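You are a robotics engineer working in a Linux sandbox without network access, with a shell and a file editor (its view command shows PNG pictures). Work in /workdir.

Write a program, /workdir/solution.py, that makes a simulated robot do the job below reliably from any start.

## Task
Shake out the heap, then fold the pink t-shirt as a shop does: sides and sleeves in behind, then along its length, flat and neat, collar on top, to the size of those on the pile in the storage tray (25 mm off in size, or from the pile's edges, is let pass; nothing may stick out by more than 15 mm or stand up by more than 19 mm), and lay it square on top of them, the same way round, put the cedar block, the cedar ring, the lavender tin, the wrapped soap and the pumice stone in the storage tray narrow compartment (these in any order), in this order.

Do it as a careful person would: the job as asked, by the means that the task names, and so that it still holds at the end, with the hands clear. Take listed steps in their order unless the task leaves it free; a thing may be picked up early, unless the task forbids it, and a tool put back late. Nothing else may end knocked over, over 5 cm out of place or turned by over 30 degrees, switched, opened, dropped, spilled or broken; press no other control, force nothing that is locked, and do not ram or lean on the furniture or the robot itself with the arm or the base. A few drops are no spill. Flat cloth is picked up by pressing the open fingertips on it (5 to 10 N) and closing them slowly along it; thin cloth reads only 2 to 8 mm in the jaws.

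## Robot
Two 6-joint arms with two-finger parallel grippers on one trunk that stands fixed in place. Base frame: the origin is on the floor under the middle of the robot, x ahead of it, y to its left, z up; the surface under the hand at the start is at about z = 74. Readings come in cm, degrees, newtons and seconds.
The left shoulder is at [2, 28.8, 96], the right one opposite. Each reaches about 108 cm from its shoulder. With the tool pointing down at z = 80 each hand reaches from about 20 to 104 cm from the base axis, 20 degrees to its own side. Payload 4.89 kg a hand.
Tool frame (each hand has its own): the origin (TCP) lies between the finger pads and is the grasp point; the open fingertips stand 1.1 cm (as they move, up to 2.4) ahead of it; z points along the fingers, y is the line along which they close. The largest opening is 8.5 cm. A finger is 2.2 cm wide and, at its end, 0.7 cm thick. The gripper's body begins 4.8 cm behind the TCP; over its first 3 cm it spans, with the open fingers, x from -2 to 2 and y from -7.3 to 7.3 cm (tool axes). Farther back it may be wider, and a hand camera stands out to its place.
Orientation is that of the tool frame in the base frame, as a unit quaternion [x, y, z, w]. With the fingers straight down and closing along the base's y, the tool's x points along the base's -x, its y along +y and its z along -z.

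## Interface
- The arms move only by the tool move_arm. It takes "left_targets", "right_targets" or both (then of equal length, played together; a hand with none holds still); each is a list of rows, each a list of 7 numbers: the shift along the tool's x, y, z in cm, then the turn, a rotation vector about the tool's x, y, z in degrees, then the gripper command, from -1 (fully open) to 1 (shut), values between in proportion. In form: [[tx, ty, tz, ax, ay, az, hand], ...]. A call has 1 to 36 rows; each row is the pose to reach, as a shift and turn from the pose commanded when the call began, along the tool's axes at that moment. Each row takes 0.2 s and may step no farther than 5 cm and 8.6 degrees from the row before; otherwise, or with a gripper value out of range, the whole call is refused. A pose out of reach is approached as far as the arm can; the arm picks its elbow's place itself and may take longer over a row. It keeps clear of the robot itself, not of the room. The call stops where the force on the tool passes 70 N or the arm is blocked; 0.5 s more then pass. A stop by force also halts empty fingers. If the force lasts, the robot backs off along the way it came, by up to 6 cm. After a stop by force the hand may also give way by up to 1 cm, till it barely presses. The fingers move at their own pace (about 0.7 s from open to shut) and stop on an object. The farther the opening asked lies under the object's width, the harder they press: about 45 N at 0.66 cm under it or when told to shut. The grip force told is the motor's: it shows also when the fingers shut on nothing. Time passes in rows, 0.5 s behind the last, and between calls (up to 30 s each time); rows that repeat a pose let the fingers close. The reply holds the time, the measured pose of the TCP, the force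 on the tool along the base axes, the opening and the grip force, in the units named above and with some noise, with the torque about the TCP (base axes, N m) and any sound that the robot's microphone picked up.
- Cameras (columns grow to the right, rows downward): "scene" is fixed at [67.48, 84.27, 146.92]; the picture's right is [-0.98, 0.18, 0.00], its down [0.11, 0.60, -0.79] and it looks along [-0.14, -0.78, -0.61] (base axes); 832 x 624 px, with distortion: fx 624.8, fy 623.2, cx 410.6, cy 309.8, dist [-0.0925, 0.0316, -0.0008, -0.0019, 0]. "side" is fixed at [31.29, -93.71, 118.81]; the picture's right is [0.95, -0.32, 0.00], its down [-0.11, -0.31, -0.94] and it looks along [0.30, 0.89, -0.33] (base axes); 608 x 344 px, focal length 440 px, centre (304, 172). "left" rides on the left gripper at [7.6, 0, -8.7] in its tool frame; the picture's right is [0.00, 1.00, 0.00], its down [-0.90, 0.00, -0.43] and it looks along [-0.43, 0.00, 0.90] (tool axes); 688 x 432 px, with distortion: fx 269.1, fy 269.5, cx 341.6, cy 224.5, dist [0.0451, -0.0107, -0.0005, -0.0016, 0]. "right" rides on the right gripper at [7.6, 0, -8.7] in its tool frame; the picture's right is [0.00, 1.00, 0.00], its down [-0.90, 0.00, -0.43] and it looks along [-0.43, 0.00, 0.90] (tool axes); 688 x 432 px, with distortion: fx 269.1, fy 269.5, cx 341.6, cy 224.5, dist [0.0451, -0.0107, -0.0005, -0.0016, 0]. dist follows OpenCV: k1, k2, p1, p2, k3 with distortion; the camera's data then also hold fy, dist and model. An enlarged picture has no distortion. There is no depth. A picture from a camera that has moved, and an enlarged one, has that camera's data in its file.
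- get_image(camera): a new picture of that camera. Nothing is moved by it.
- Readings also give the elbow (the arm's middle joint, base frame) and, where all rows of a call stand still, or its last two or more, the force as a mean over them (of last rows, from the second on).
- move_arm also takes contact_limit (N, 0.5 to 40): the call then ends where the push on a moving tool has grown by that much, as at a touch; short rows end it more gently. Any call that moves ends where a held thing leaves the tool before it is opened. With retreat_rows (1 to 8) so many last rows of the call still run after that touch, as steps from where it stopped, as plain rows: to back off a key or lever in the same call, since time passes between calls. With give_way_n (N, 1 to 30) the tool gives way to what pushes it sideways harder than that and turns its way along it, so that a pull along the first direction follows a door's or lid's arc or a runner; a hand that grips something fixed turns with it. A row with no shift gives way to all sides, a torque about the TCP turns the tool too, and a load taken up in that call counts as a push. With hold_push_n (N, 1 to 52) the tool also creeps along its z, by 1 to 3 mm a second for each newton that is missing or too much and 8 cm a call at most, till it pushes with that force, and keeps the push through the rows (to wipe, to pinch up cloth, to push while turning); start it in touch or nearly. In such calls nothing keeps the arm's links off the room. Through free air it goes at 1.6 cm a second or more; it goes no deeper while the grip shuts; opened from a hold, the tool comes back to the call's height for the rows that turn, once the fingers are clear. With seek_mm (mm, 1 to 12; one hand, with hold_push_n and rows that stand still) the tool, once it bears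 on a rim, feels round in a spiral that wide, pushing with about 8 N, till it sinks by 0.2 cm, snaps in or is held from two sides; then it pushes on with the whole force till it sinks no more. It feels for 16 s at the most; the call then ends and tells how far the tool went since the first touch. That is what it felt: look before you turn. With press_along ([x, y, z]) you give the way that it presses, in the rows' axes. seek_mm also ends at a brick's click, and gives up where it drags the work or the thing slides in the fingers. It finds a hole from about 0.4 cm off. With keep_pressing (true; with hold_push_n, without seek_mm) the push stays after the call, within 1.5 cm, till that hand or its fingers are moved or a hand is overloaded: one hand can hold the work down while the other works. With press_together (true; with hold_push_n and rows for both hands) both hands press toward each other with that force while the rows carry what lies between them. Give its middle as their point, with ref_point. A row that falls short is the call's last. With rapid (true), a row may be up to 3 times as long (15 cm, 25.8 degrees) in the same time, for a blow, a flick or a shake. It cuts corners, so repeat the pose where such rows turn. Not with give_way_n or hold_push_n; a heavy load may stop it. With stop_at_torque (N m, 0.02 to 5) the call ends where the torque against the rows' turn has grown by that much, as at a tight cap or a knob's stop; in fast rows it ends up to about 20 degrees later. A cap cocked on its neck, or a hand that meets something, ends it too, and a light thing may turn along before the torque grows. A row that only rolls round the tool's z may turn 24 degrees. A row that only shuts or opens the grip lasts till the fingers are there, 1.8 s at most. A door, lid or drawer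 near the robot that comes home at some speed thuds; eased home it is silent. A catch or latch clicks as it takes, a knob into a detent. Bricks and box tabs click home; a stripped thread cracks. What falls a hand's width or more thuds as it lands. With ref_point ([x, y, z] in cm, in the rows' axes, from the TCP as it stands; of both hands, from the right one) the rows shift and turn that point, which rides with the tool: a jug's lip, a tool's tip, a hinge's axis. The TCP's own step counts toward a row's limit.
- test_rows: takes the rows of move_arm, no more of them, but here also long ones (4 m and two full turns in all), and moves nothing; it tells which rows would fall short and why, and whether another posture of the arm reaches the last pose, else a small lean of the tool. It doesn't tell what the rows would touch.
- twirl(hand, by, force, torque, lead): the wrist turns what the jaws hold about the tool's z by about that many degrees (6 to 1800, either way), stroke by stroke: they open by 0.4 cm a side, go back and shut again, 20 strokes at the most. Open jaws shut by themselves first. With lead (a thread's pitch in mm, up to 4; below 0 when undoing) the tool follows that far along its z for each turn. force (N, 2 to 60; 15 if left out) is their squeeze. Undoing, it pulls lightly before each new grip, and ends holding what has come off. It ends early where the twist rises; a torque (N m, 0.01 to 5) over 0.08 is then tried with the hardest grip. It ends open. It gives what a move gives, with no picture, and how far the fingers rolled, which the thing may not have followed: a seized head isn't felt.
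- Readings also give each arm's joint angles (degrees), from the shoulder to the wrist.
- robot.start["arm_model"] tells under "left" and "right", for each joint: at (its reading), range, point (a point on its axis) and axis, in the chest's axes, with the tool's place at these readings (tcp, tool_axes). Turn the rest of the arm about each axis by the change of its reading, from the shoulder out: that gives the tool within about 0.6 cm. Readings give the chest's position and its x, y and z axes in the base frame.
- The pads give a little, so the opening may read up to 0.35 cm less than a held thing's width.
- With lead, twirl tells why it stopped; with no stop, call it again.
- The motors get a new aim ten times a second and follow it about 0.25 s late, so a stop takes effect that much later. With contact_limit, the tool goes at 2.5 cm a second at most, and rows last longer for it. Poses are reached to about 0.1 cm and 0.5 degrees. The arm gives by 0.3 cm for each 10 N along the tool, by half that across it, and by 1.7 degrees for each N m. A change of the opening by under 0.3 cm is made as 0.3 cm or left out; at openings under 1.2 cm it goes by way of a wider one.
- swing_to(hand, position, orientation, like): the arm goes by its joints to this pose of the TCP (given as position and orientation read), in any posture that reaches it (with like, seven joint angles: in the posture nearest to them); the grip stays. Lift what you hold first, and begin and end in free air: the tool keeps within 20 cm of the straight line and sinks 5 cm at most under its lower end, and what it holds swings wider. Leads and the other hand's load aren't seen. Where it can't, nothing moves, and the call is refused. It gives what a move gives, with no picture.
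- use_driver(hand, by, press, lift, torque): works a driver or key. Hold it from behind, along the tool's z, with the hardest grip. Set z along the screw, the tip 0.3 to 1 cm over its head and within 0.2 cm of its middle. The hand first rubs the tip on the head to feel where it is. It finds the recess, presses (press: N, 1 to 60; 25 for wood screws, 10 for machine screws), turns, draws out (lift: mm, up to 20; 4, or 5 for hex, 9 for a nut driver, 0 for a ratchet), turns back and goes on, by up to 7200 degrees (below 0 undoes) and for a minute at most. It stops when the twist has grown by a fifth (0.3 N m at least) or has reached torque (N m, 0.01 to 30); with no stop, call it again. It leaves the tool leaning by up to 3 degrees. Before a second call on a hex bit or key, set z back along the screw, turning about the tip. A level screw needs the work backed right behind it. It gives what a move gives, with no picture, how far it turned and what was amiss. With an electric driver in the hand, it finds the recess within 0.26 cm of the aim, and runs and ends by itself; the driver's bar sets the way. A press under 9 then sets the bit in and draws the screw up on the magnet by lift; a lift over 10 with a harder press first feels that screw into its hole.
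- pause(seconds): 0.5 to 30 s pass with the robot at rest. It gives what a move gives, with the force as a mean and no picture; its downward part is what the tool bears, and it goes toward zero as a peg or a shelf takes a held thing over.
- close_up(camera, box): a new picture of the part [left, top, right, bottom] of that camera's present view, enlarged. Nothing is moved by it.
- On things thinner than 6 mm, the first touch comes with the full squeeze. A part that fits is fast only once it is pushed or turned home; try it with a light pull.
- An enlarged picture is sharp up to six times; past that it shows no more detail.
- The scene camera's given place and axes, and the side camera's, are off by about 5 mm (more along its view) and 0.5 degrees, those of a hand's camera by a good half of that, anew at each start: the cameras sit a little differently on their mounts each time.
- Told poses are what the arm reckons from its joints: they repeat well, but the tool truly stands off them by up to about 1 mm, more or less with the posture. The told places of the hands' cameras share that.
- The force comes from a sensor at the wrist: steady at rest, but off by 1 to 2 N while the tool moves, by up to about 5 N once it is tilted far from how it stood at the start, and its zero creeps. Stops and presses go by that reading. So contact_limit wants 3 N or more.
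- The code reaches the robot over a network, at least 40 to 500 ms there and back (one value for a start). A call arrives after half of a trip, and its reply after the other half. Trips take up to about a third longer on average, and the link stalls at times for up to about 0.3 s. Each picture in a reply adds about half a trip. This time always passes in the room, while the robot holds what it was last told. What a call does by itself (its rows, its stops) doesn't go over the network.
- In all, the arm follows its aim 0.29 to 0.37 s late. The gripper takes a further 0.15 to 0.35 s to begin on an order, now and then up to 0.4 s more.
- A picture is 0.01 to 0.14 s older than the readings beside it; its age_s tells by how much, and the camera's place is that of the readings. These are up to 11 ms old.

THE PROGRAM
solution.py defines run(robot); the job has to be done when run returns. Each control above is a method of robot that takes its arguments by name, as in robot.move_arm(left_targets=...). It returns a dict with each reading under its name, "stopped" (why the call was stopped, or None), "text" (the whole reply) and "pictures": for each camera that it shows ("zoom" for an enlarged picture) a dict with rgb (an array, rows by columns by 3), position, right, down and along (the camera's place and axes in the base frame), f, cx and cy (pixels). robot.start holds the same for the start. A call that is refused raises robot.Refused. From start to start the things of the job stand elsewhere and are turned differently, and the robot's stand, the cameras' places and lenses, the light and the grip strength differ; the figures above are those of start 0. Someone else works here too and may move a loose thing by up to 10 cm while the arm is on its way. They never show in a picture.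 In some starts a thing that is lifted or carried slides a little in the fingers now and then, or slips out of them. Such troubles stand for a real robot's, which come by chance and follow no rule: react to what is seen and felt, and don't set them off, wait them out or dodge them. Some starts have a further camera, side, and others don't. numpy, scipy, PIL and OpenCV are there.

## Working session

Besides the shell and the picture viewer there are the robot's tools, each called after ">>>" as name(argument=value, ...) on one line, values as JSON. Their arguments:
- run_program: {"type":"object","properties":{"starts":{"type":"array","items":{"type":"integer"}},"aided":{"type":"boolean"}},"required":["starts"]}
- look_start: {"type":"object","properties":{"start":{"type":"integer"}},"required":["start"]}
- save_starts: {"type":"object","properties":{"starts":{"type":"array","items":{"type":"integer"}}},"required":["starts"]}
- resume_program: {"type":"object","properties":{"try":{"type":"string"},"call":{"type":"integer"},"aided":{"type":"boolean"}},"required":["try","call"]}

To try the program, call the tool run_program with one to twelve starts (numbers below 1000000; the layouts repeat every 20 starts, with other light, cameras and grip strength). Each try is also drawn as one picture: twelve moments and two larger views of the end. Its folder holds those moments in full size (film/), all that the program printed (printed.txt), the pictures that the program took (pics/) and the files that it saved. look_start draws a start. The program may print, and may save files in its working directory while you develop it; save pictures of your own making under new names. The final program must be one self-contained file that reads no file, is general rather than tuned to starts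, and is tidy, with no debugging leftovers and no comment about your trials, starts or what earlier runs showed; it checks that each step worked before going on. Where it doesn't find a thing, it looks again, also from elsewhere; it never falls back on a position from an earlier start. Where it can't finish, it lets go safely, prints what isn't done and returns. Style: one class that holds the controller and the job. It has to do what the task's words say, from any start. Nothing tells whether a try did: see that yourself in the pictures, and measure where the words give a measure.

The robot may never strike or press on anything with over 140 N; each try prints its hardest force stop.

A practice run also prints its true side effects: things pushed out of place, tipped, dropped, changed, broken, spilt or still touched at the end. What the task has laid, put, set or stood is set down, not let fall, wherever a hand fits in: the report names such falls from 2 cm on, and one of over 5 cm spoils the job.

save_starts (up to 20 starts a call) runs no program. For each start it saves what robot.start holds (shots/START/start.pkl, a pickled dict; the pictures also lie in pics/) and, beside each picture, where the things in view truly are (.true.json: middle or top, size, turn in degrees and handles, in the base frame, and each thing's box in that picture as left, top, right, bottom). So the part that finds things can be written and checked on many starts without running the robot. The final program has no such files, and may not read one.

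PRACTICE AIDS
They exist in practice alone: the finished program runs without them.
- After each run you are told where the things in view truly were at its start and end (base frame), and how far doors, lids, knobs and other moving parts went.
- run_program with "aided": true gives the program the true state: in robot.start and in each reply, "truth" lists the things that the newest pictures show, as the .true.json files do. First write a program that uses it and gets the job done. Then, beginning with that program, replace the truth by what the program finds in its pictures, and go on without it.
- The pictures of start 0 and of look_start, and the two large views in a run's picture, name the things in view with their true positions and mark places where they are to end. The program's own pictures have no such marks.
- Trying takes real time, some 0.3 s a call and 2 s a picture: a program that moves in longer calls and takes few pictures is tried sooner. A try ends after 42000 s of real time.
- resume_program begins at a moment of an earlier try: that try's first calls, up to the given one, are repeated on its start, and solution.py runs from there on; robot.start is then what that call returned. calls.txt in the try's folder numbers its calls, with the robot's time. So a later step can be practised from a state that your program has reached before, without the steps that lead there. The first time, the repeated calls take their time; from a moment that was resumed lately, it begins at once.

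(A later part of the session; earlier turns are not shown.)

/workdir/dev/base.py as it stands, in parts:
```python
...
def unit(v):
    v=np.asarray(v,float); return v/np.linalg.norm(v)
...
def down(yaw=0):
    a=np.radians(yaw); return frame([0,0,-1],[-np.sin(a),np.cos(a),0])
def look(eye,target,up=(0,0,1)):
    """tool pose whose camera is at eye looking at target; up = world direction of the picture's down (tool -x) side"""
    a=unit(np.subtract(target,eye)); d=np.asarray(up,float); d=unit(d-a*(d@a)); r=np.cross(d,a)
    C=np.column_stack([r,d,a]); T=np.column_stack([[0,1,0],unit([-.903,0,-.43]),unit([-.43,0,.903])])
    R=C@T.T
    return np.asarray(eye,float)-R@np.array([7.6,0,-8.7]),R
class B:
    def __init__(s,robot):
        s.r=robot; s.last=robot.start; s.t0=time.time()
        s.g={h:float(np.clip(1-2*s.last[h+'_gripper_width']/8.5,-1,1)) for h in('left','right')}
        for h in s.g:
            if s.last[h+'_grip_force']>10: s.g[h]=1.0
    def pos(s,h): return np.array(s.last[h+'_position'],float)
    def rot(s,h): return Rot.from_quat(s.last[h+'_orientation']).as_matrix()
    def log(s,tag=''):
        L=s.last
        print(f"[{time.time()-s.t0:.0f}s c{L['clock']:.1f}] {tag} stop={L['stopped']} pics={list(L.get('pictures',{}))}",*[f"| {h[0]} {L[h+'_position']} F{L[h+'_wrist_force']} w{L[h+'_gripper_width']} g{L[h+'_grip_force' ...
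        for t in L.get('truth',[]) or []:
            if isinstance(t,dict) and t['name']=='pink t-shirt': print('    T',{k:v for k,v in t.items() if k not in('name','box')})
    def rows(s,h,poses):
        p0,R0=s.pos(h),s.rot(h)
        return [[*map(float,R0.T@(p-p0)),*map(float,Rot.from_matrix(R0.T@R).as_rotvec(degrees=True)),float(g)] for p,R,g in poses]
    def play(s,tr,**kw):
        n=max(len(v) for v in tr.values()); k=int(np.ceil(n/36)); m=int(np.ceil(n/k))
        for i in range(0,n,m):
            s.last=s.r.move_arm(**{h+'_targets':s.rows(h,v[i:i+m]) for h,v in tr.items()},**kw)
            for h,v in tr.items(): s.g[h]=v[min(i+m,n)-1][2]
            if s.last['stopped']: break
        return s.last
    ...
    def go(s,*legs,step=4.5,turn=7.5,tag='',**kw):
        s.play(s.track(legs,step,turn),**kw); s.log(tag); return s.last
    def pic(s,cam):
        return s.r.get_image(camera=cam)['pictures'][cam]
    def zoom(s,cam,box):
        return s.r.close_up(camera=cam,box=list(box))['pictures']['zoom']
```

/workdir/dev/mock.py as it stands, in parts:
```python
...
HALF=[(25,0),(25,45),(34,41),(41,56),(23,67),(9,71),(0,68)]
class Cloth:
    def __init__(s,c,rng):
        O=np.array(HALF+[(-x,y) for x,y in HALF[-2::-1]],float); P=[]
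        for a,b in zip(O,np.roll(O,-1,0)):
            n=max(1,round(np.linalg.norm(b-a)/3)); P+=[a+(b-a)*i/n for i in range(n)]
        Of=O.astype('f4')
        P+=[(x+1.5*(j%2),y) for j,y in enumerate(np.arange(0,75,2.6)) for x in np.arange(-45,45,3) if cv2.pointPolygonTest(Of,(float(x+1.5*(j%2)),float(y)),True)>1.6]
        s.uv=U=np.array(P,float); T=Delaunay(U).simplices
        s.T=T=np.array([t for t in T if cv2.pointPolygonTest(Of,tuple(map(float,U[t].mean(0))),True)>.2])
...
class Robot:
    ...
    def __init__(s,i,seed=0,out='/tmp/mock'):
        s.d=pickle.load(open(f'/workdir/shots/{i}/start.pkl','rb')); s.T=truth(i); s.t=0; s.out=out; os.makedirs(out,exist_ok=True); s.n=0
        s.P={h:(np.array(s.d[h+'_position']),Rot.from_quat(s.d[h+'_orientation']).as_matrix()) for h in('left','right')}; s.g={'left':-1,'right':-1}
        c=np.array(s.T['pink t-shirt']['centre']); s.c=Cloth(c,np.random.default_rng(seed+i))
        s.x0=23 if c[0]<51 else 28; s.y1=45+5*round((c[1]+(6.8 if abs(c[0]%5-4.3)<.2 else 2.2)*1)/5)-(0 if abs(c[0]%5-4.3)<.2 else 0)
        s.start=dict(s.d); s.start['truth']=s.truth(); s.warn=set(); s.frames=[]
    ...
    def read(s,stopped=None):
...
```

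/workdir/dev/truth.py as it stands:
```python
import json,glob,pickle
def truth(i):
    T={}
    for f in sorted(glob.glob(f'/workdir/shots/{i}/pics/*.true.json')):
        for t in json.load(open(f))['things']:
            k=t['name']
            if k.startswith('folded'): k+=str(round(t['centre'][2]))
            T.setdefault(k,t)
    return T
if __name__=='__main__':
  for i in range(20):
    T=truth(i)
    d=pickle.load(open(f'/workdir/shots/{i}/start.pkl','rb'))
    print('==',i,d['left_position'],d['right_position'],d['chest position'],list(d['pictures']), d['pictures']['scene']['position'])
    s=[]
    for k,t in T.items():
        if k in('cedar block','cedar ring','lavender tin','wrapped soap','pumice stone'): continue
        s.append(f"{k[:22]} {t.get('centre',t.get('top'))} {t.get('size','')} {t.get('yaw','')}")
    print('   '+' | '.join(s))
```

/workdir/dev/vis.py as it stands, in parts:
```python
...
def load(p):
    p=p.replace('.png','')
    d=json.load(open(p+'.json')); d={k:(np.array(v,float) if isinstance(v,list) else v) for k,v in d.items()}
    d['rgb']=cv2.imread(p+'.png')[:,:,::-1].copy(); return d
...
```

```bash
cd /workdir; python3 - <<'E'
s=open('dev/mock.py').read()
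a=s.index("        s.x0=23 if"); b=s.index("\n",a)
s=s[:a]+"        s.x0,s.y1=TABLE[i]"+s[b:]
s=s.replace("class Cloth:","TABLE=[(23,55),(18,60),(28,50),(28,60),(28,50),(23,55),(28,60),(23,45),(28,50),(28,60),(23,55),(23,60),(28,50),(23,50),(23,65),(28,65),(23,65),(23,55),(28,60),(23,45)]\nclass Cloth:")
open('dev/mock.py','w').write(s)
s=open('dev/base.py').read()
s=s.replace("class B:","""TABLE=[(23,55),(18,60),(28,50),(28,60),(28,50),(23,55),(28,60),(23,45),(28,50),(28,60),(23,55),(23,60),(28,50),(23,50),(23,65),(28,65),(23,65),(23,55),(28,60),(23,45)]
_log=open('log.txt','w')
def say(*a): print(*a,file=_log,flush=True)
def which(robot):
    for i in range(20):
        d=pickle.load(open(f'/workdir/shots/{i}/start.pkl','rb'))
        if np.allclose(d['left_position'],robot.start['left_position'],atol=.3): return i
def project(c,P):
    D=np.asarray(P,float)-c['position']; z=D@c['along']; zz=np.where(z>1e-3,z,1e-3); x=D@c['right']/zz; y=D@c['down']/zz
    ok=(z>1)&(x*x+y*y<2.6)
    if c.get('dist') is not None:
        k1,k2,p1,p2,k3=c['dist']; r=x*x+y*y; s=1+r*(k1+r*(k2+r*k3))
        x,y=x*s+2*p1*x*y+p2*(r+2*x*x),y*s+p1*(r+2*y*y)+2*p2*x*y
    u=c['cx']+c['f']*x; v=c['cy']+c.get('fy',c['f'])*y
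    return np.where(ok,u,-1e4),np.where(ok,v,-1e4)
def pink(rgb):
    f=np.log(cv2.GaussianBlur(rgb.astype('f4'),(0,0),1)+3); u=f[...,0]-f[...,1]; v=f[...,2]-f[...,1]
    return (u>.15)&(u<1.0)&(v>-.04)&(u+2*v>.27)&(v<.9*u)&(f[...,1]>3.2)&(u-2*v<.7)
def blob(c,G):
    u,v=project(c,G); m=cv2.remap(pink(c['rgb']).astype('u1'),u.astype('f4'),v.astype('f4'),cv2.INTER_NEAREST)
    m=cv2.morphologyEx(cv2.morphologyEx(m,cv2.MORPH_OPEN,np.ones((3,3))),cv2.MORPH_CLOSE,np.ones((5,5)))
    n,l,st,_=cv2.connectedComponentsWithStats(m)
    return G[l==1+st[1:,4].argmax()] if n>1 else np.zeros((0,3))
def flat(x,y,z=74.3,res=.25):
    X,Y=np.meshgrid(np.arange(*x,res),np.arange(*y,res),indexing='ij'); return np.stack([X,Y,np.full_like(X,z)],-1)
SIDE={'left':1,'right':-1}; OTHER={'left':'right','right':'left'}
def grip(w): return float(np.clip(1-w/4.25,-1,1))
def reach(h,p,pitch,yaw=None):
    d=np.array([p[0]-6,p[1]-42*SIDE[h]]); a=np.arctan2(d[1],d[0])+SIDE[h]*np.arcsin(min(.9,13.4/np.linalg.norm(d)))
    return Rot.from_rotvec(np.radians(pitch)*np.array([np.sin(a),-np.cos(a),0])).as_matrix()@down(np.degrees(a) if yaw is None else yaw)
def wrap(a,m=180): return (a+m/2)%m-m/2
class B:""")
a=s.index("    def log("); b=s.index("    def rows(")
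s=s[:a]+'''    def log(s,tag=''):
        L=s.last; s.k=getattr(s,'k',0)+1; r=lambda v:' '.join(f'{x:.1f}' for x in v)
        say(f"{time.time()-s.t0:.0f}s c{L['clock']:.1f} {tag} {L['stopped'] or ''}",*[f"| {h[0]} {r(L[h+'_position'])} F {r(L[h+'_wrist_force'])} w{L[h+'_gripper_width']}" for h in('left','right')])
        t=s.true()
        if t: s.T=t; say('      T',' , '.join(r(p) for p in t['own_corners']+[t['neck']]),'top',t['top_z'],'open',t['lies_open'])
    def true(s,name='pink t-shirt'):
        for t in s.last.get('truth',[]) or []:
            if t['name']==name: return t
'''+s[b:]
open('dev/base.py','w').write(s)
E
cat > dev/p3.py <<'E'
def pinch(b,h,xy,yaw,w,n,push,extra={}):
    R=down(yaw); tip=1.1+1.3*(1-(w/8.5)**2)
    b.go({h:([*xy,84],R,grip(w)),**extra},{h:([*xy,74.6+tip],),'n':3},tag='down')
    p=b.pos(h); R=b.rot(h); g0=grip(w)
    tr=[(p+[.06*(i%2),0,0],R,g) for i,g in enumerate([g0]*3+list(np.linspace(g0,1,n+1)[1:])+[1,1,1])]
    b.play({h:tr},hold_push_n=push); b.log(f'pinch w{w} n{n} push{push}'); say(b.last['text'].split('chest axes')[-1][60:400])
def viewpose(h,P,ye):
    s=SIDE[h]; eye=np.array([P[0]+5,P[1]+48*s,124])
    return look(eye,[P[0],P[1],104],up=(0,0,1))
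def run(robot):
    b=B(robot); i=which(robot); x0,y1=TABLE[i]; ye=y1-74; b.log(f'start {i}')
    V={0:(8.5,8,7,'top'),3:(6,8,7,'tip'),7:(6,1,7,'top'),10:(8.5,1,7,'tip'),15:(6,4,10,'top'),8:(8.5,4,10,'tip')}[i]
    t=b.true('clothes tub'); a=np.radians(t['yaw']); e=np.array(t['centre'][:2])-11.4*np.array([np.cos(a),np.sin(a)]); yaw=t['yaw']+90
    P=np.array([x0+22,ye+29.]); c=np.array(b.T['centre'])
    b.go({'left':([*e,97],down(yaw),grip(4)),'right':([c[0]+2,c[1]-25,120],down())},{'left':([*e,80.5],)},{'left':(None,None,1)},tag='tub')
    e2=np.array([x0+80-23.2,y1-22.])
    b.go({'left':([*e,84],),'n':3},{'left':([*e2,84],down(90)),'step':3},{'left':([*e2,80.7],),'n':4},{'left':(None,None,grip(4))},{'left':([*e2,100],)},tag='tub away')
    say(b.true('clothes tub'))
    b.go({'left':([c[0],c[1],120],down(),-1),'right':viewpose('right',P,ye)},tag='over heap')
    im=b.pic('left')
    if V[3]=='top':
        b.go({'left':([c[0],c[1],86],None,grip(5))},{'left':(None,None,1)},tag='top pinch')
    else:
        Q=blob(im,flat((x0,x0+55),(ye+2,y1))); m=Q.mean(0); d=np.linalg.norm(Q-m,axis=1); tip=Q[d>d.max()-.7].mean(0); u=unit(tip-m)
        say('heap tip',tip); yaw=wrap(np.degrees(np.arctan2(u[1],u[0])))
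        pinch(b,'left',(tip-u*3.5)[:2],yaw,*V[:3])
    H='left'
    for k in range(2):
        O=OTHER[H]; s=SIDE[H]; top=np.array([*P,166.])
        up=b.pos(H)+[0,0,20]; up[2]=max(up[2],100)
        if k==0: b.go({H:(up,)},{H:(top,reach(H,top,85))},{H:(top+[0,0,.1],),'n':4},tag='hang')
        else:
            b.go({H:(up,),O:(b.pos(O)+[0,3,0],None,-1),'n':5},{O:viewpose(O,P,ye)},{H:(top,reach(H,top,85))},{H:(top+[0,0,.1],),'n':4},tag='hang')
        im=b.pic(O); b.pic('scene')
        X,Z=np.meshgrid(np.arange(-25,25,.4),np.arange(72,150,.4),indexing='ij')
        Q=blob(im,np.stack([X+P[0],np.full_like(X,P[1]),Z],-1))
        if b.last[H+'_gripper_width']<.05: say('lost'); return
        low=Q[:,2].min() if len(Q) else 125
        say('low',low,len(Q))
        if k: low=min(p[2] for p in b.T['own_corners']+[b.T['neck']])
        drop=max(low-74,0); z1=166-drop+2; z2=z1-27
        p1=np.array([P[0],P[1]-2*s,min(z1,166)]); p2=np.array([P[0],P[1]+30*s,max(z2,85)])
        pit=lambda z:np.clip((z-100)/45,0,1)*85
        b.go({H:(p1,reach(H,p1,pit(p1[2])))},{H:(p2,reach(H,p2,pit(p2[2]))),O:([P[0]+2,P[1]-8*s,112],down())},{H:(p2+[0,2*s,0],),'n':3},tag='drag')
        im=b.pic(O); b.pic('scene')
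        Q=blob(im,flat((x0,x0+55),(ye+2,y1)))
        if not len(Q): say('no cloth'); return
        d=np.linalg.norm(Q[:,:2]-p2[:2],axis=1); tip=Q[d>d.max()-.4].mean(0); near=Q[np.linalg.norm(Q-tip,axis=1)<7].mean(0); u=unit(tip-near)
        say('tip',tip,u); yaw=wrap(np.degrees(np.arctan2(u[1],u[0])))
        if yaw*s<-60: yaw+=180*s
        pinch(b,O,(tip-u*2.8)[:2],yaw,*V[:3])
        b.go({O:(b.pos(O)+[0,0,10],)},tag='raised'); b.pic(O); b.pic('scene')
        if b.last[O+'_gripper_width']<.05: say('missed'); return
        H=O
    yc=y1-42; xs=x0+25
    def both(x,half,z,pitch): 
        return {h:([x,yc+SIDE[h]*half,z],reach(h,[x,yc+SIDE[h]*half],pitch)) for h in SIDE}
    def stretch(half,z):
        b.go(both(xs,half,z,45),tag='both')
        for j in range(8):
            f=b.last['right_wrist_force'][1]-b.last['left_wrist_force'][1]
            if f>5: break
            half+=2 if f<2.5 else 1
            b.go(both(xs,half,z,45),tag=f'stretch {half}')
        return half
    C=np.array(b.T['own_corners']); 
    half=stretch(34,140); b.pic('scene'); b.pic('left'); b.pic('right')
    b.go(both(x0+42,half-1,130,45),both(x0+10,half-1,100,10),tag='lay diagonal'); b.pic('scene')
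    C=np.array(b.T['own_corners']); held={h:np.linalg.norm(C-b.pos(h),axis=1).argmin() for h in SIDE}; say(held)
    O=min(held,key=held.get); H=OTHER[O]; s=SIDE[H]
    if held[H]<2: H,O,s=O,H,-s; want=1-held[H]
    else: want=5-held[H]
    S=C[want]
    b.go({O:(b.pos(O)+[0,0,-12],)},{O:(None,None,-1)},{O:([S[0],S[1],120],down())},tag='look S'); im=b.pic(O); b.pic('scene')
    C=np.array(b.T['own_corners']); S=C[want]
    Q=blob(im,flat((x0,x0+70),(ye-5,y1))); near=Q[np.linalg.norm(Q-S,axis=1)<7]
    if not len(near): say('no S'); return
    u=unit((S-near.mean(0))*[1,1,0]); yaw=wrap(np.degrees(np.arctan2(u[1],u[0])))
    pinch(b,O,(S-u*2.8)[:2],yaw,*V[:3])
    b.go({O:(b.pos(O)+[0,0,15],)},tag='raised')
    half=stretch(28 if want>1 else 18,150); b.pic('scene'); b.pic('left'); b.pic('right')
    b.go(both(x0+50,half-1,125,60),both(x0+4,half-1,78,0),tag='lay')
    b.go({h:(None,None,-1) for h in SIDE},{h:([x0+25,yc+SIDE[h]*22,125],down()) for h in SIDE},tag='look')
    for cam in('left','right','scene'): b.pic(cam)
    b.zoom('left',[100,0,450,260])
E
cat dev/base.py dev/p3.py > solution.py; for s in 0 15 7; do python3 dev/mock.py $s; done; grep -v "  T" /tmp/mock/log.txt | cut -c1-120
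```

```text
   !! call 30 row 22: left q2=168 at [27. 47. 78.]
   !! call 31 row 0: left q2=168 at [27. 47. 78.]
time 93.70000000000007
time 92.30000000000008
   !! call 28 row 22: left q2=167 at [27. 36. 78.]
   !! call 29 row 0: left q2=167 at [27. 36. 78.]
time 86.70000000000007
0s c0.0 start 7  | l 55.8 5.0 106.5 F 0.0 0.0 0.0 w8.51 | r 56.6 -55.2 105.4 F 0.0 0.0 0.0 w8.51
0s c2.9 tub  | l 60.4 31.9 80.5 F 0.0 0.0 0.0 w0.0 | r 51.3 -31.8 120.0 F 0.0 0.0 0.0 w8.5
0s c8.6 tub away  | l 79.8 23.0 100.0 F 0.0 0.0 0.0 w4.0 | r 51.3 -31.8 120.0 F 0.0 0.0 0.0 w8.5
{'name': 'clothes tub', 'centre': [59.8, 20.5, 78.5], 'size': [23.2, 29.0, 9.0], 'yaw': -93.0, 'tilt': 0, 'foot_top_z': 
0s c11.9 over heap  | l 49.3 -6.8 120.0 F 0.0 0.0 0.0 w8.5 | r 48.8 -36.6 122.6 F 0.0 0.0 0.0 w8.5
0s c14.4 top pinch  | l 49.3 -6.8 86.0 F 0.0 0.0 0.0 w0.5 | r 48.8 -36.6 122.6 F 0.0 0.0 0.0 w8.5
1s c19.5 hang  | l 45.0 0.0 166.1 F 0.0 0.0 0.0 w0.5 | r 48.8 -36.6 122.6 F 0.0 0.0 0.0 w8.5
low 99.60000000000039 2496
1s c25.0 drag  | l 45.0 32.0 115.4 F 0.0 0.0 0.0 w0.5 | r 47.0 -8.0 112.0 F 0.0 0.0 0.0 w8.5
tip [49.84375 -2.59375 74.3    ] [ 9.59631325e-02 -9.95384889e-01 -3.29893337e-13]
2s c29.1 down  | l 45.0 32.0 115.4 F 0.0 0.0 0.0 w0.5 | r 49.6 0.2 76.3 F 0.0 0.0 0.0 w6.0
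2s c31.0 pinch w6 n1 push7  | l 45.0 32.0 115.4 F 0.0 -0.0 -0.0 w0.5 | r 49.6 0.2 76.3 F -0.0 0.0 0.0 w0.5

2s c32.1 raised  | l 45.0 32.0 115.4 F 0.0 -0.0 -0.0 w0.5 | r 49.6 0.2 86.3 F -0.0 0.0 0.0 w0.5
3s c40.9 hang  | l 48.8 36.6 122.6 F 0.0 0.0 0.0 w8.5 | r 45.0 0.0 166.1 F 0.0 0.0 0.0 w0.5
low 84.00000000000017 3259
4s c45.6 drag  | l 47.0 8.0 112.0 F 0.0 0.0 0.0 w8.5 | r 45.0 -32.0 131.4 F 0.0 0.0 0.0 w0.5
tip [48.     1.375 74.3  ] [-4.72642772e-01  8.81254112e-01  8.36523127e-14]
4s c48.9 down  | l 49.3 -1.1 76.3 F 0.0 0.0 0.0 w6.0 | r 45.0 -32.0 131.4 F 0.0 0.0 0.0 w0.5
5s c50.8 pinch w6 n1 push7  | l 49.3 -1.1 76.3 F -0.0 -0.0 0.0 w0.5 | r 45.0 -32.0 131.4 F 0.0 0.0 -0.0 w0.5

5s c51.9 raised  | l 49.3 -1.1 86.3 F -0.0 -0.0 0.0 w0.5 | r 45.0 -32.0 131.4 F 0.0 0.0 -0.0 w0.5
5s c55.8 both  | l 48.0 37.0 140.0 F -0.0 -0.0 -0.0 w0.5 | r 48.0 -31.0 140.0 F 0.0 0.0 0.0 w0.5
5s c56.5 stretch 36  | l 48.0 39.0 140.0 F -0.0 -0.0 -0.0 w0.5 | r 48.0 -33.0 140.0 F 0.0 0.0 0.0 w0.5
5s c57.2 stretch 38  | l 48.0 41.0 140.0 F -0.0 -3.3 -0.0 w0.5 | r 48.0 -35.0 140.0 F 0.0 3.3 0.0 w0.5
6s c61.3 lay diagonal  | l 33.0 40.0 100.0 F -0.0 -0.3 -0.0 w0.5 | r 33.0 -34.0 100.0 F 0.0 0.3 0.0 w0.5
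{'left': np.int64(1), 'right': np.int64(2)}
7s c65.2 look S  | l 64.9 15.6 120.0 F 0.0 0.0 0.0 w8.5 | r 33.0 -34.0 100.0 F 0.0 0.0 0.0 w0.5
7s c68.5 down  | l 62.4 14.3 76.4 F 0.0 0.0 0.0 w6.0 | r 33.0 -34.0 100.0 F 0.0 0.0 0.0 w0.5
8s c70.4 pinch w6 n1 push7  | l 62.4 14.3 76.4 F -0.0 -0.0 0.0 w0.5 | r 33.0 -34.0 100.0 F 0.0 0.0 -0.0 w0.5

8s c71.7 raised  | l 62.4 14.3 91.4 F -0.0 -0.0 0.0 w0.5 | r 33.0 -34.0 100.0 F 0.0 0.0 -0.0 w0.5
9s c75.0 both  | l 48.0 31.0 150.0 F -0.0 -0.0 0.0 w0.5 | r 48.0 -25.0 150.0 F 0.0 0.0 -0.0 w0.5
9s c75.7 stretch 30  | l 48.0 33.0 150.0 F -0.0 -0.0 0.0 w0.5 | r 48.0 -27.0 150.0 F 0.0 0.0 -0.0 w0.5
9s c76.4 stretch 32  | l 48.0 35.0 150.0 F -0.0 -0.0 0.0 w0.5 | r 48.0 -29.0 150.0 F 0.0 0.0 -0.0 w0.5
9s c77.1 stretch 34  | l 48.0 37.0 150.0 F -0.0 -3.3 0.0 w0.5 | r 48.0 -31.0 150.0 F 0.0 3.3 -0.0 w0.5
10s c82.8 lay  | l 27.0 36.0 78.0 F -0.0 -0.3 0.0 w0.5 | r 27.0 -30.0 78.0 F 0.0 0.3 -0.0 w0.5
10s c85.9 look  | l 48.0 25.0 125.0 F 0.0 0.0 0.0 w8.5 | r 48.0 -19.0 125.0 F 0.0 0.0 0.0 w8.5
```

View /workdir/dev/o.png

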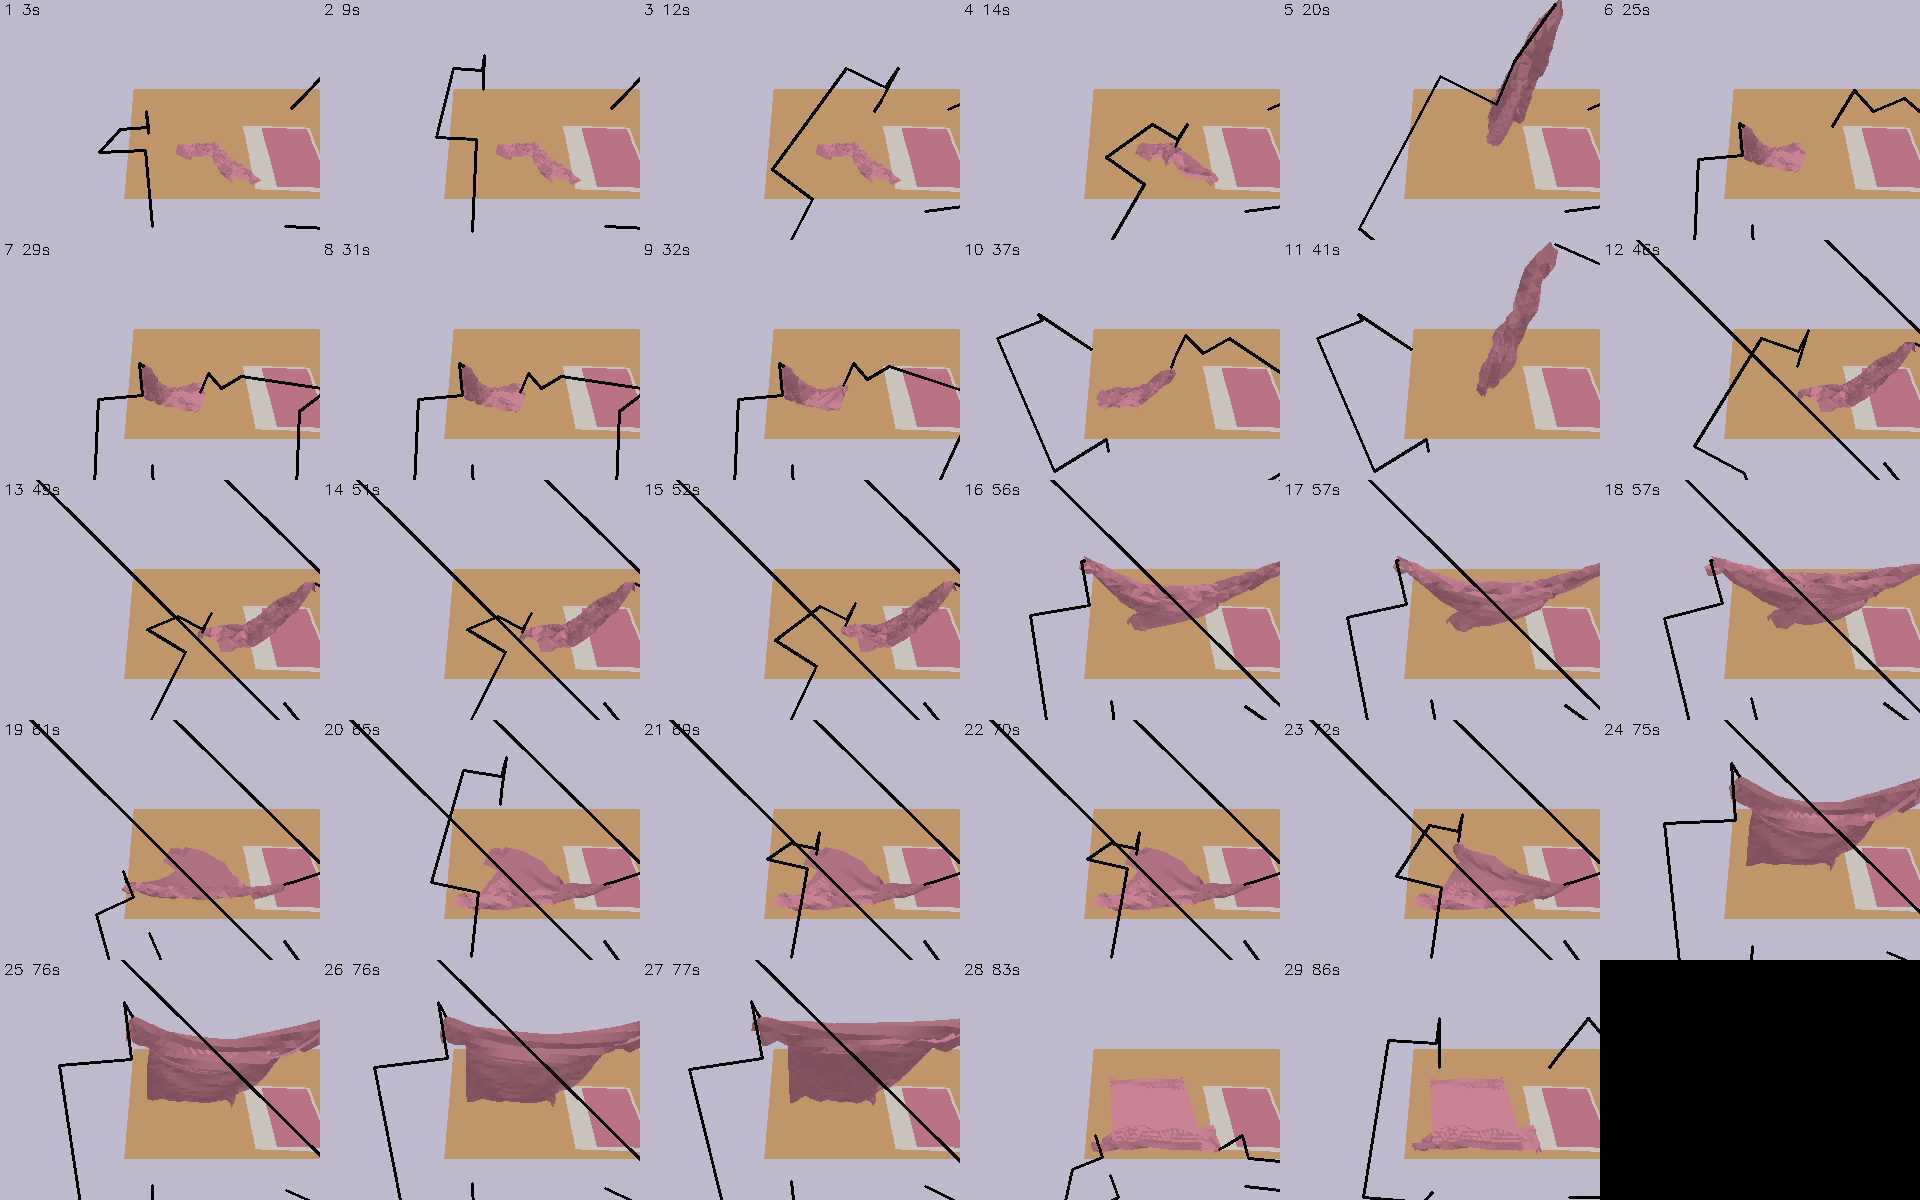

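```bash
cd /workdir; python3 - <<'E'
import pickle
L=[pickle.load(open(f'/workdir/shots/{i}/start.pkl','rb'))['left_position'] for i in range(20)]
s=open('dev/base.py').read()
a=s.index("def which(robot):"); b=s.index("def project(")
s=s[:a]+f"def which(robot):\n    return int(np.linalg.norm(np.array({L})-robot.start['left_position'],axis=1).argmin())\n"+s[b:]
open('dev/base.py','w').write(s)
s=open('dev/p3.py').read()
s=s.replace("both(x0+4,half-1,78,0)","both(31,half-1,80,0)")
open('dev/p3.py','w').write(s)
E
cat dev/base.py dev/p3.py > solution.py; python3 dev/mock.py 0
```

```text
time 93.50000000000009
```

>>> run_program(starts=[0,3,7,10,15,8], aided=true)

```text
start 0: the program ran to its end; ended at 108 s after 51 calls; force stops 0; side effects: none; picture: runs/004_start0/film.png
truly, at the start (base frame, cm): pink t-shirt middle [47.7, 7.8, 78.4], its own corners (two of the hem, then the upper outer ends) [[38.3, 7.0, 74.3], [48.7, 9.6, 74.2], [39.6, -4.8, 75.2], [40.8, 13.7, 74.1]], the middle of its top edge [58.6, 4.6, 74.4], 12% lying open; cedar block middle [74.1, -26.0, 75.9], turned -86.0 degrees; storage tray narrow compartment top [48.5, -23.5, 74.5], turned -93.0 degrees; cedar ring middle [80.9, -41.0, 75.7], turned -94.0 degrees; lavender tin middle [80.9, -31.0, 76.0], turned -94.0 degrees; wrapped soap middle [74.1, -36.0, 75.9], turned -86.0 degrees; pumice stone middle [74.1, -46.0, 76.2], turned -86.0 degrees; folded pink t-shirt middle [47.3, -44.8, 77.4], turned -92.0 degrees; folded pink t-shirt middle [48.2, -44.9, 75.4], turned -94.0 degrees; storage tray middle [47.6, -40.5, 75.5], turned -93.0 degrees; small board middle [77.5, -36.0, 74.4], turned -90.0 degrees; clothes tub middle [58.3, 32.8, 78.5], turned -94.0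 degrees; blue scarf middle [66.9, -72.9, 76.7], its own corners [[73.5, -65.9, 74.4], [57.9, -66.7, 74.4], [58.3, -77.6, 74.4], [76.6, -80.4, 74.6]], 28% lying open; shallow tub middle [66.5, -73.1, 76.5], turned -90.0 degrees
truly, at the end (base frame, cm): pink t-shirt middle [33.9, 21.3, 75.8], its own corners (two of the hem, then the upper outer ends) [[48.6, 44.7, 74.2], [53.8, 25.1, 74.2], [29.0, -17.0, 76.8], [33.8, 42.7, 80.0]], the middle of its top edge [43.1, 11.8, 75.0], 33% lying open; cedar block middle [74.1, -26.0, 75.9], turned -86.0 degrees; storage tray narrow compartment top [48.5, -23.5, 74.5], turned -93.0 degrees; cedar ring middle [80.9, -41.0, 75.7], turned -94.0 degrees; lavender tin middle [80.9, -31.0, 76.0], turned -94.0 degrees; wrapped soap middle [74.1, -36.0, 75.9], turned -86.0 degrees; pumice stone middle [74.1, -46.0, 76.2], turned -86.0 degrees

start 3: the program ran to its end; ended at 123 s after 53 calls; force stops 0; side effects: none; picture: runs/004_start3/film.png
truly, at the start (base frame, cm): pink t-shirt middle [52.7, 12.7, 78.4], its own corners (two of the hem, then the upper outer ends) [[43.3, 12.0, 74.3], [53.7, 14.6, 74.2], [44.6, 0.2, 75.2], [45.8, 18.7, 74.1]], the middle of its top edge [63.6, 9.6, 74.4], 12% lying open; cedar block middle [79.1, -21.0, 75.9], turned -86.0 degrees; storage tray narrow compartment top [52.1, -18.2, 74.5], turned -88.0 degrees; cedar ring middle [85.9, -36.0, 75.7], turned -94.0 degrees; lavender tin middle [85.9, -26.0, 76.0], turned -94.0 degrees; wrapped soap middle [79.1, -31.0, 75.9], turned -86.0 degrees; pumice stone middle [79.1, -41.0, 76.2], turned -86.0 degrees; folded pink t-shirt middle [52.6, -39.5, 77.4], turned -88.0 degrees; storage tray middle [52.5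, -35.2, 75.5], turned -88.0 degrees; folded pink t-shirt middle [53.3, -39.0, 75.4], turned -89.0 degrees; small board middle [82.5, -31.0, 74.4], turned -90.0 degrees; clothes tub middle [60.7, 40.3, 78.5], turned -110.0 degrees
truly, at the end (base frame, cm): pink t-shirt middle [34.0, 11.6, 75.5], its own corners (two of the hem, then the upper outer ends) [[40.5, -20.0, 75.1], [36.1, 0.7, 77.2], [34.4, 51.2, 74.4], [31.4, -11.0, 80.2]], the middle of its top edge [42.7, 17.6, 74.2], 30% lying open; cedar block middle [79.1, -21.0, 75.9], turned -86.0 degrees; storage tray narrow compartment top [52.1, -18.2, 74.5], turned -88.0 degrees; cedar ring middle [85.9, -36.0, 75.7], turned -94.0 degrees; lavender tin middle [85.9, -26.0, 76.0], turned -94.0 degrees; wrapped soap middle [79.1, -31.0, 75.9], turned -86.0 degrees; pumice stone middle [79.1, -41.0, 76.2], turned -86.0 degrees

start 7: the program ran to its end; ended at 110 s after 53 calls; force stops 0; side effects: none; picture: runs/004_start7/film.png
truly, at the start (base frame, cm): pink t-shirt middle [49.3, -6.8, 78.4], its own corners (two of the hem, then the upper outer ends) [[58.7, -6.0, 74.3], [48.3, -8.6, 74.2], [57.4, 5.7, 75.2], [56.2, -12.7, 74.1]], the middle of its top edge [38.4, -3.6, 74.4], 12% lying open; cedar block middle [78.6, -37.0, 75.9], turned -100.0 degrees; storage tray narrow compartment top [47.8, -33.5, 74.5], turned -92.0 degrees; cedar ring middle [81.7, -53.2, 75.7], turned -108.0 degrees; lavender tin middle [84.1, -43.5, 76.0], turned -108.0 degrees; wrapped soap middle [76.3, -46.7, 75.9], turned -100.0 degrees; pumice stone middle [73.9, -56.5, 76.2], turned -100.0 degrees; folded pink t-shirt middle [47.0, -54.8, 77.4], turned -91.0 degrees; folded pink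 t-shirt middle [47.9, -54.8, 75.4], turned -93.0 degrees; storage tray middle [47.3, -50.5, 75.5], turned -92.0 degrees; clothes tub middle [59.8, 20.5, 78.5], turned -93.0 degrees; small board middle [79.6, -47.5, 74.4], turned -104.0 degrees; blue scarf middle [66.9, -82.9, 76.7], its own corners [[73.5, -75.9, 74.4], [57.9, -76.7, 74.4], [58.3, -87.6, 74.4], [76.5, -90.4, 74.6]], 28% lying open; shallow tub middle [66.5, -83.1, 76.5], turned -90.0 degrees
truly, at the end (base frame, cm): pink t-shirt middle [45.1, 6.3, 74.7], its own corners (two of the hem, then the upper outer ends) [[66.2, 30.9, 74.2], [74.2, -12.4, 74.1], [29.4, -27.4, 76.2], [31.8, 35.9, 76.3]], the middle of its top edge [43.7, 4.4, 74.6], 66% lying open; cedar block middle [78.6, -37.0, 75.9], turned -100.0 degrees; storage tray narrow compartment top [47.8, -33.5, 74.5], turned -92.0 degrees; cedar ring middle [81.7, -53.2, 75.7], turned -108.0 degrees; lavender tin middle [84.1, -43.5, 76.0], turned -108.0 degrees; wrapped soap middle [76.3, -46.7, 75.9], turned -100.0 degrees; pumice stone middle [73.9, -56.5, 76.2], turned -100.0 degrees

start 10: the program ran to its end; ended at 127 s after 53 calls; force stops 0; side effects: none; picture: runs/004_start10/film.png
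truly, at the start (base frame, cm): pink t-shirt middle [49.3, 3.2, 78.4], its own corners (two of the hem, then the upper outer ends) [[58.7, 4.0, 74.3], [48.3, 1.4, 74.2], [57.4, 15.8, 75.2], [56.2, -2.7, 74.1]], the middle of its top edge [38.4, 6.4, 74.4], 12% lying open; cedar block middle [74.1, -26.0, 75.9], turned -86.0 degrees; storage tray narrow compartment top [47.3, -23.9, 74.5], turned -89.0 degrees; cedar ring middle [80.9, -41.0, 75.7], turned -94.0 degrees; lavender tin middle [80.9, -31.0, 76.0], turned -94.0 degrees; wrapped soap middle [74.1, -36.0, 75.9], turned -86.0 degrees; pumice stone middle [74.1, -46.0, 76.2], turned -86.0 degrees; folded pink t-shirt middle [47.6, -45.2, 77.4], turned -88.0 degrees; storage tray middle [47.6, -40.9, 75.5], turned -89.0 degrees; folded pink t-shirt middle [48.3, -44.8, 75.4], turned -90.0 degrees; clothes tub middle [73.4, 34.4, 78.5], turned -108.0 degrees; small board middle [77.5, -36.0, 74.4], turned -90.0 degrees
truly, at the end (base frame, cm): pink t-shirt middle [46.4, 13.1, 74.6], its own corners (two of the hem, then the upper outer ends) [[75.6, -9.3, 74.2], [67.6, 35.4, 74.1], [29.5, 47.8, 76.4], [28.6, -17.1, 76.0]], the middle of its top edge [43.4, 14.0, 74.6], 67% lying open; cedar block middle [74.1, -26.0, 75.9], turned -86.0 degrees; storage tray narrow compartment top [47.3, -23.9, 74.5], turned -89.0 degrees; cedar ring middle [80.9, -41.0, 75.7], turned -94.0 degrees; lavender tin middle [80.9, -31.0, 76.0], turned -94.0 degrees; wrapped soap middle [74.1, -36.0, 75.9], turned -86.0 degrees; pumice stone middle [74.1, -46.0, 76.2], turned -86.0 degrees

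start 15: the program ran to its end; ended at 129 s after 57 calls; force stops 0; side effects: none; picture: runs/004_start15/film.png
truly, at the start (base frame, cm): pink t-shirt middle [52.7, 17.7, 78.4], its own corners (two of the hem, then the upper outer ends) [[43.3, 17.0, 74.3], [53.7, 19.6, 74.2], [44.6, 5.2, 75.2], [45.8, 23.7, 74.1]], the middle of its top edge [63.6, 14.6, 74.4], 12% lying open; cedar block middle [80.4, -14.7, 75.9], turned -58.0 degrees; storage tray narrow compartment top [51.0, -13.8, 74.5], turned -88.0 degrees; cedar ring middle [93.4, -24.7, 75.7], turned -66.0 degrees; lavender tin middle [88.7, -15.9, 76.0], turned -66.0 degrees; wrapped soap middle [85.1, -23.5, 75.9], turned -58.0 degrees; pumice stone middle [89.8, -32.4, 76.2], turned -58.0 degrees; folded pink t-shirt middle [51.5, -35.2, 77.4], turned -88.0 degrees; folded pink t-shirt middle [52.2, -34.7, 75.4], turned -89.0 degrees; storage tray middle [51.5, -30.8, 75.5], turned -88.0 degrees; clothes tub middle [62.3, 46.2, 78.5], turned -89.0 degrees; blue scarf middle [71.9, -62.9, 76.7], its own corners [[78.5, -55.9, 74.4], [62.9, -56.7, 74.4], [63.3, -67.6, 74.4], [81.5, -70.4, 74.6]], 28% lying open; shallow tub middle [71.5, -63.1, 76.5], turned -90.0 degrees
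truly, at the end (base frame, cm): pink t-shirt middle [46.5, 23.8, 74.6], its own corners (two of the hem, then the upper outer ends) [[78.4, 0.5, 76.0], [71.4, 46.3, 74.2], [30.2, 58.6, 76.0], [32.2, -9.7, 78.0]], the middle of its top edge [43.3, 24.2, 74.6], 72% lying open; cedar block middle [80.4, -14.7, 75.9], turned -58.0 degrees; storage tray narrow compartment top [51.0, -13.8, 74.5], turned -88.0 degrees; cedar ring middle [93.4, -24.7, 75.7], turned -66.0 degrees; lavender tin middle [88.7, -15.9, 76.0], turned -66.0 degrees; wrapped soap middle [85.1, -23.5, 75.9], turned -58.0 degrees; pumice stone middle [89.8, -32.4, 76.2], turned -58.0 degrees

start 8: the program ran to its end; ended at 136 s after 52 calls; force stops 0; side effects: none; picture: runs/004_start8/film.png
truly, at the start (base frame, cm): pink t-shirt middle [54.3, -1.8, 78.4], its own corners (two of the hem, then the upper outer ends) [[63.7, -1.0, 74.3], [53.3, -3.6, 74.2], [62.4, 10.8, 75.2], [61.2, -7.7, 74.1]], the middle of its top edge [43.4, 1.4, 74.4], 12% lying open; cedar block middle [79.0, -30.9, 75.9], turned -86.0 degrees; storage tray narrow compartment top [53.1, -28.5, 74.5], turned -92.0 degrees; cedar ring middle [85.7, -46.0, 75.7], turned -94.0 degrees; lavender tin middle [85.8, -36.0, 76.0], turned -94.0 degrees; wrapped soap middle [79.0, -40.9, 75.9], turned -86.0 degrees; pumice stone middle [78.9, -50.9, 76.2], turned -86.0 degrees; folded pink t-shirt middle [52.4, -49.8, 77.4], turned -91.0 degrees; folded pink t-shirt middle [53.3, -49.8, 75.4], turned -92.0 degrees; storage tray middle [52.6, -45.5, 75.5], turned -92.0 degrees; small board middle [82.4, -41.0, 74.4], turned -90.0 degrees; clothes tub middle [76.4, 32.2, 78.5], turned -78.0 degrees
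truly, at the end (base frame, cm): pink t-shirt middle [36.6, 3.9, 73.2], its own corners (two of the hem, then the upper outer ends) [[55.1, -23.8, 77.7], [68.3, 15.9, 74.2], [31.2, 36.6, 75.3], [27.9, -16.3, 54.7]], the middle of its top edge [29.6, 7.8, 74.2], 54% lying open; cedar block middle [79.0, -30.9, 75.9], turned -86.0 degrees; storage tray narrow compartment top [53.1, -28.5, 74.5], turned -92.0 degrees; cedar ring middle [85.7, -46.0, 75.7], turned -94.0 degrees; lavender tin middle [85.8, -36.0, 76.0], turned -94.0 degrees; wrapped soap middle [79.0, -40.9, 75.9], turned -86.0 degrees; pumice stone middle [78.9, -50.9, 76.2], turned -86.0 degrees
```

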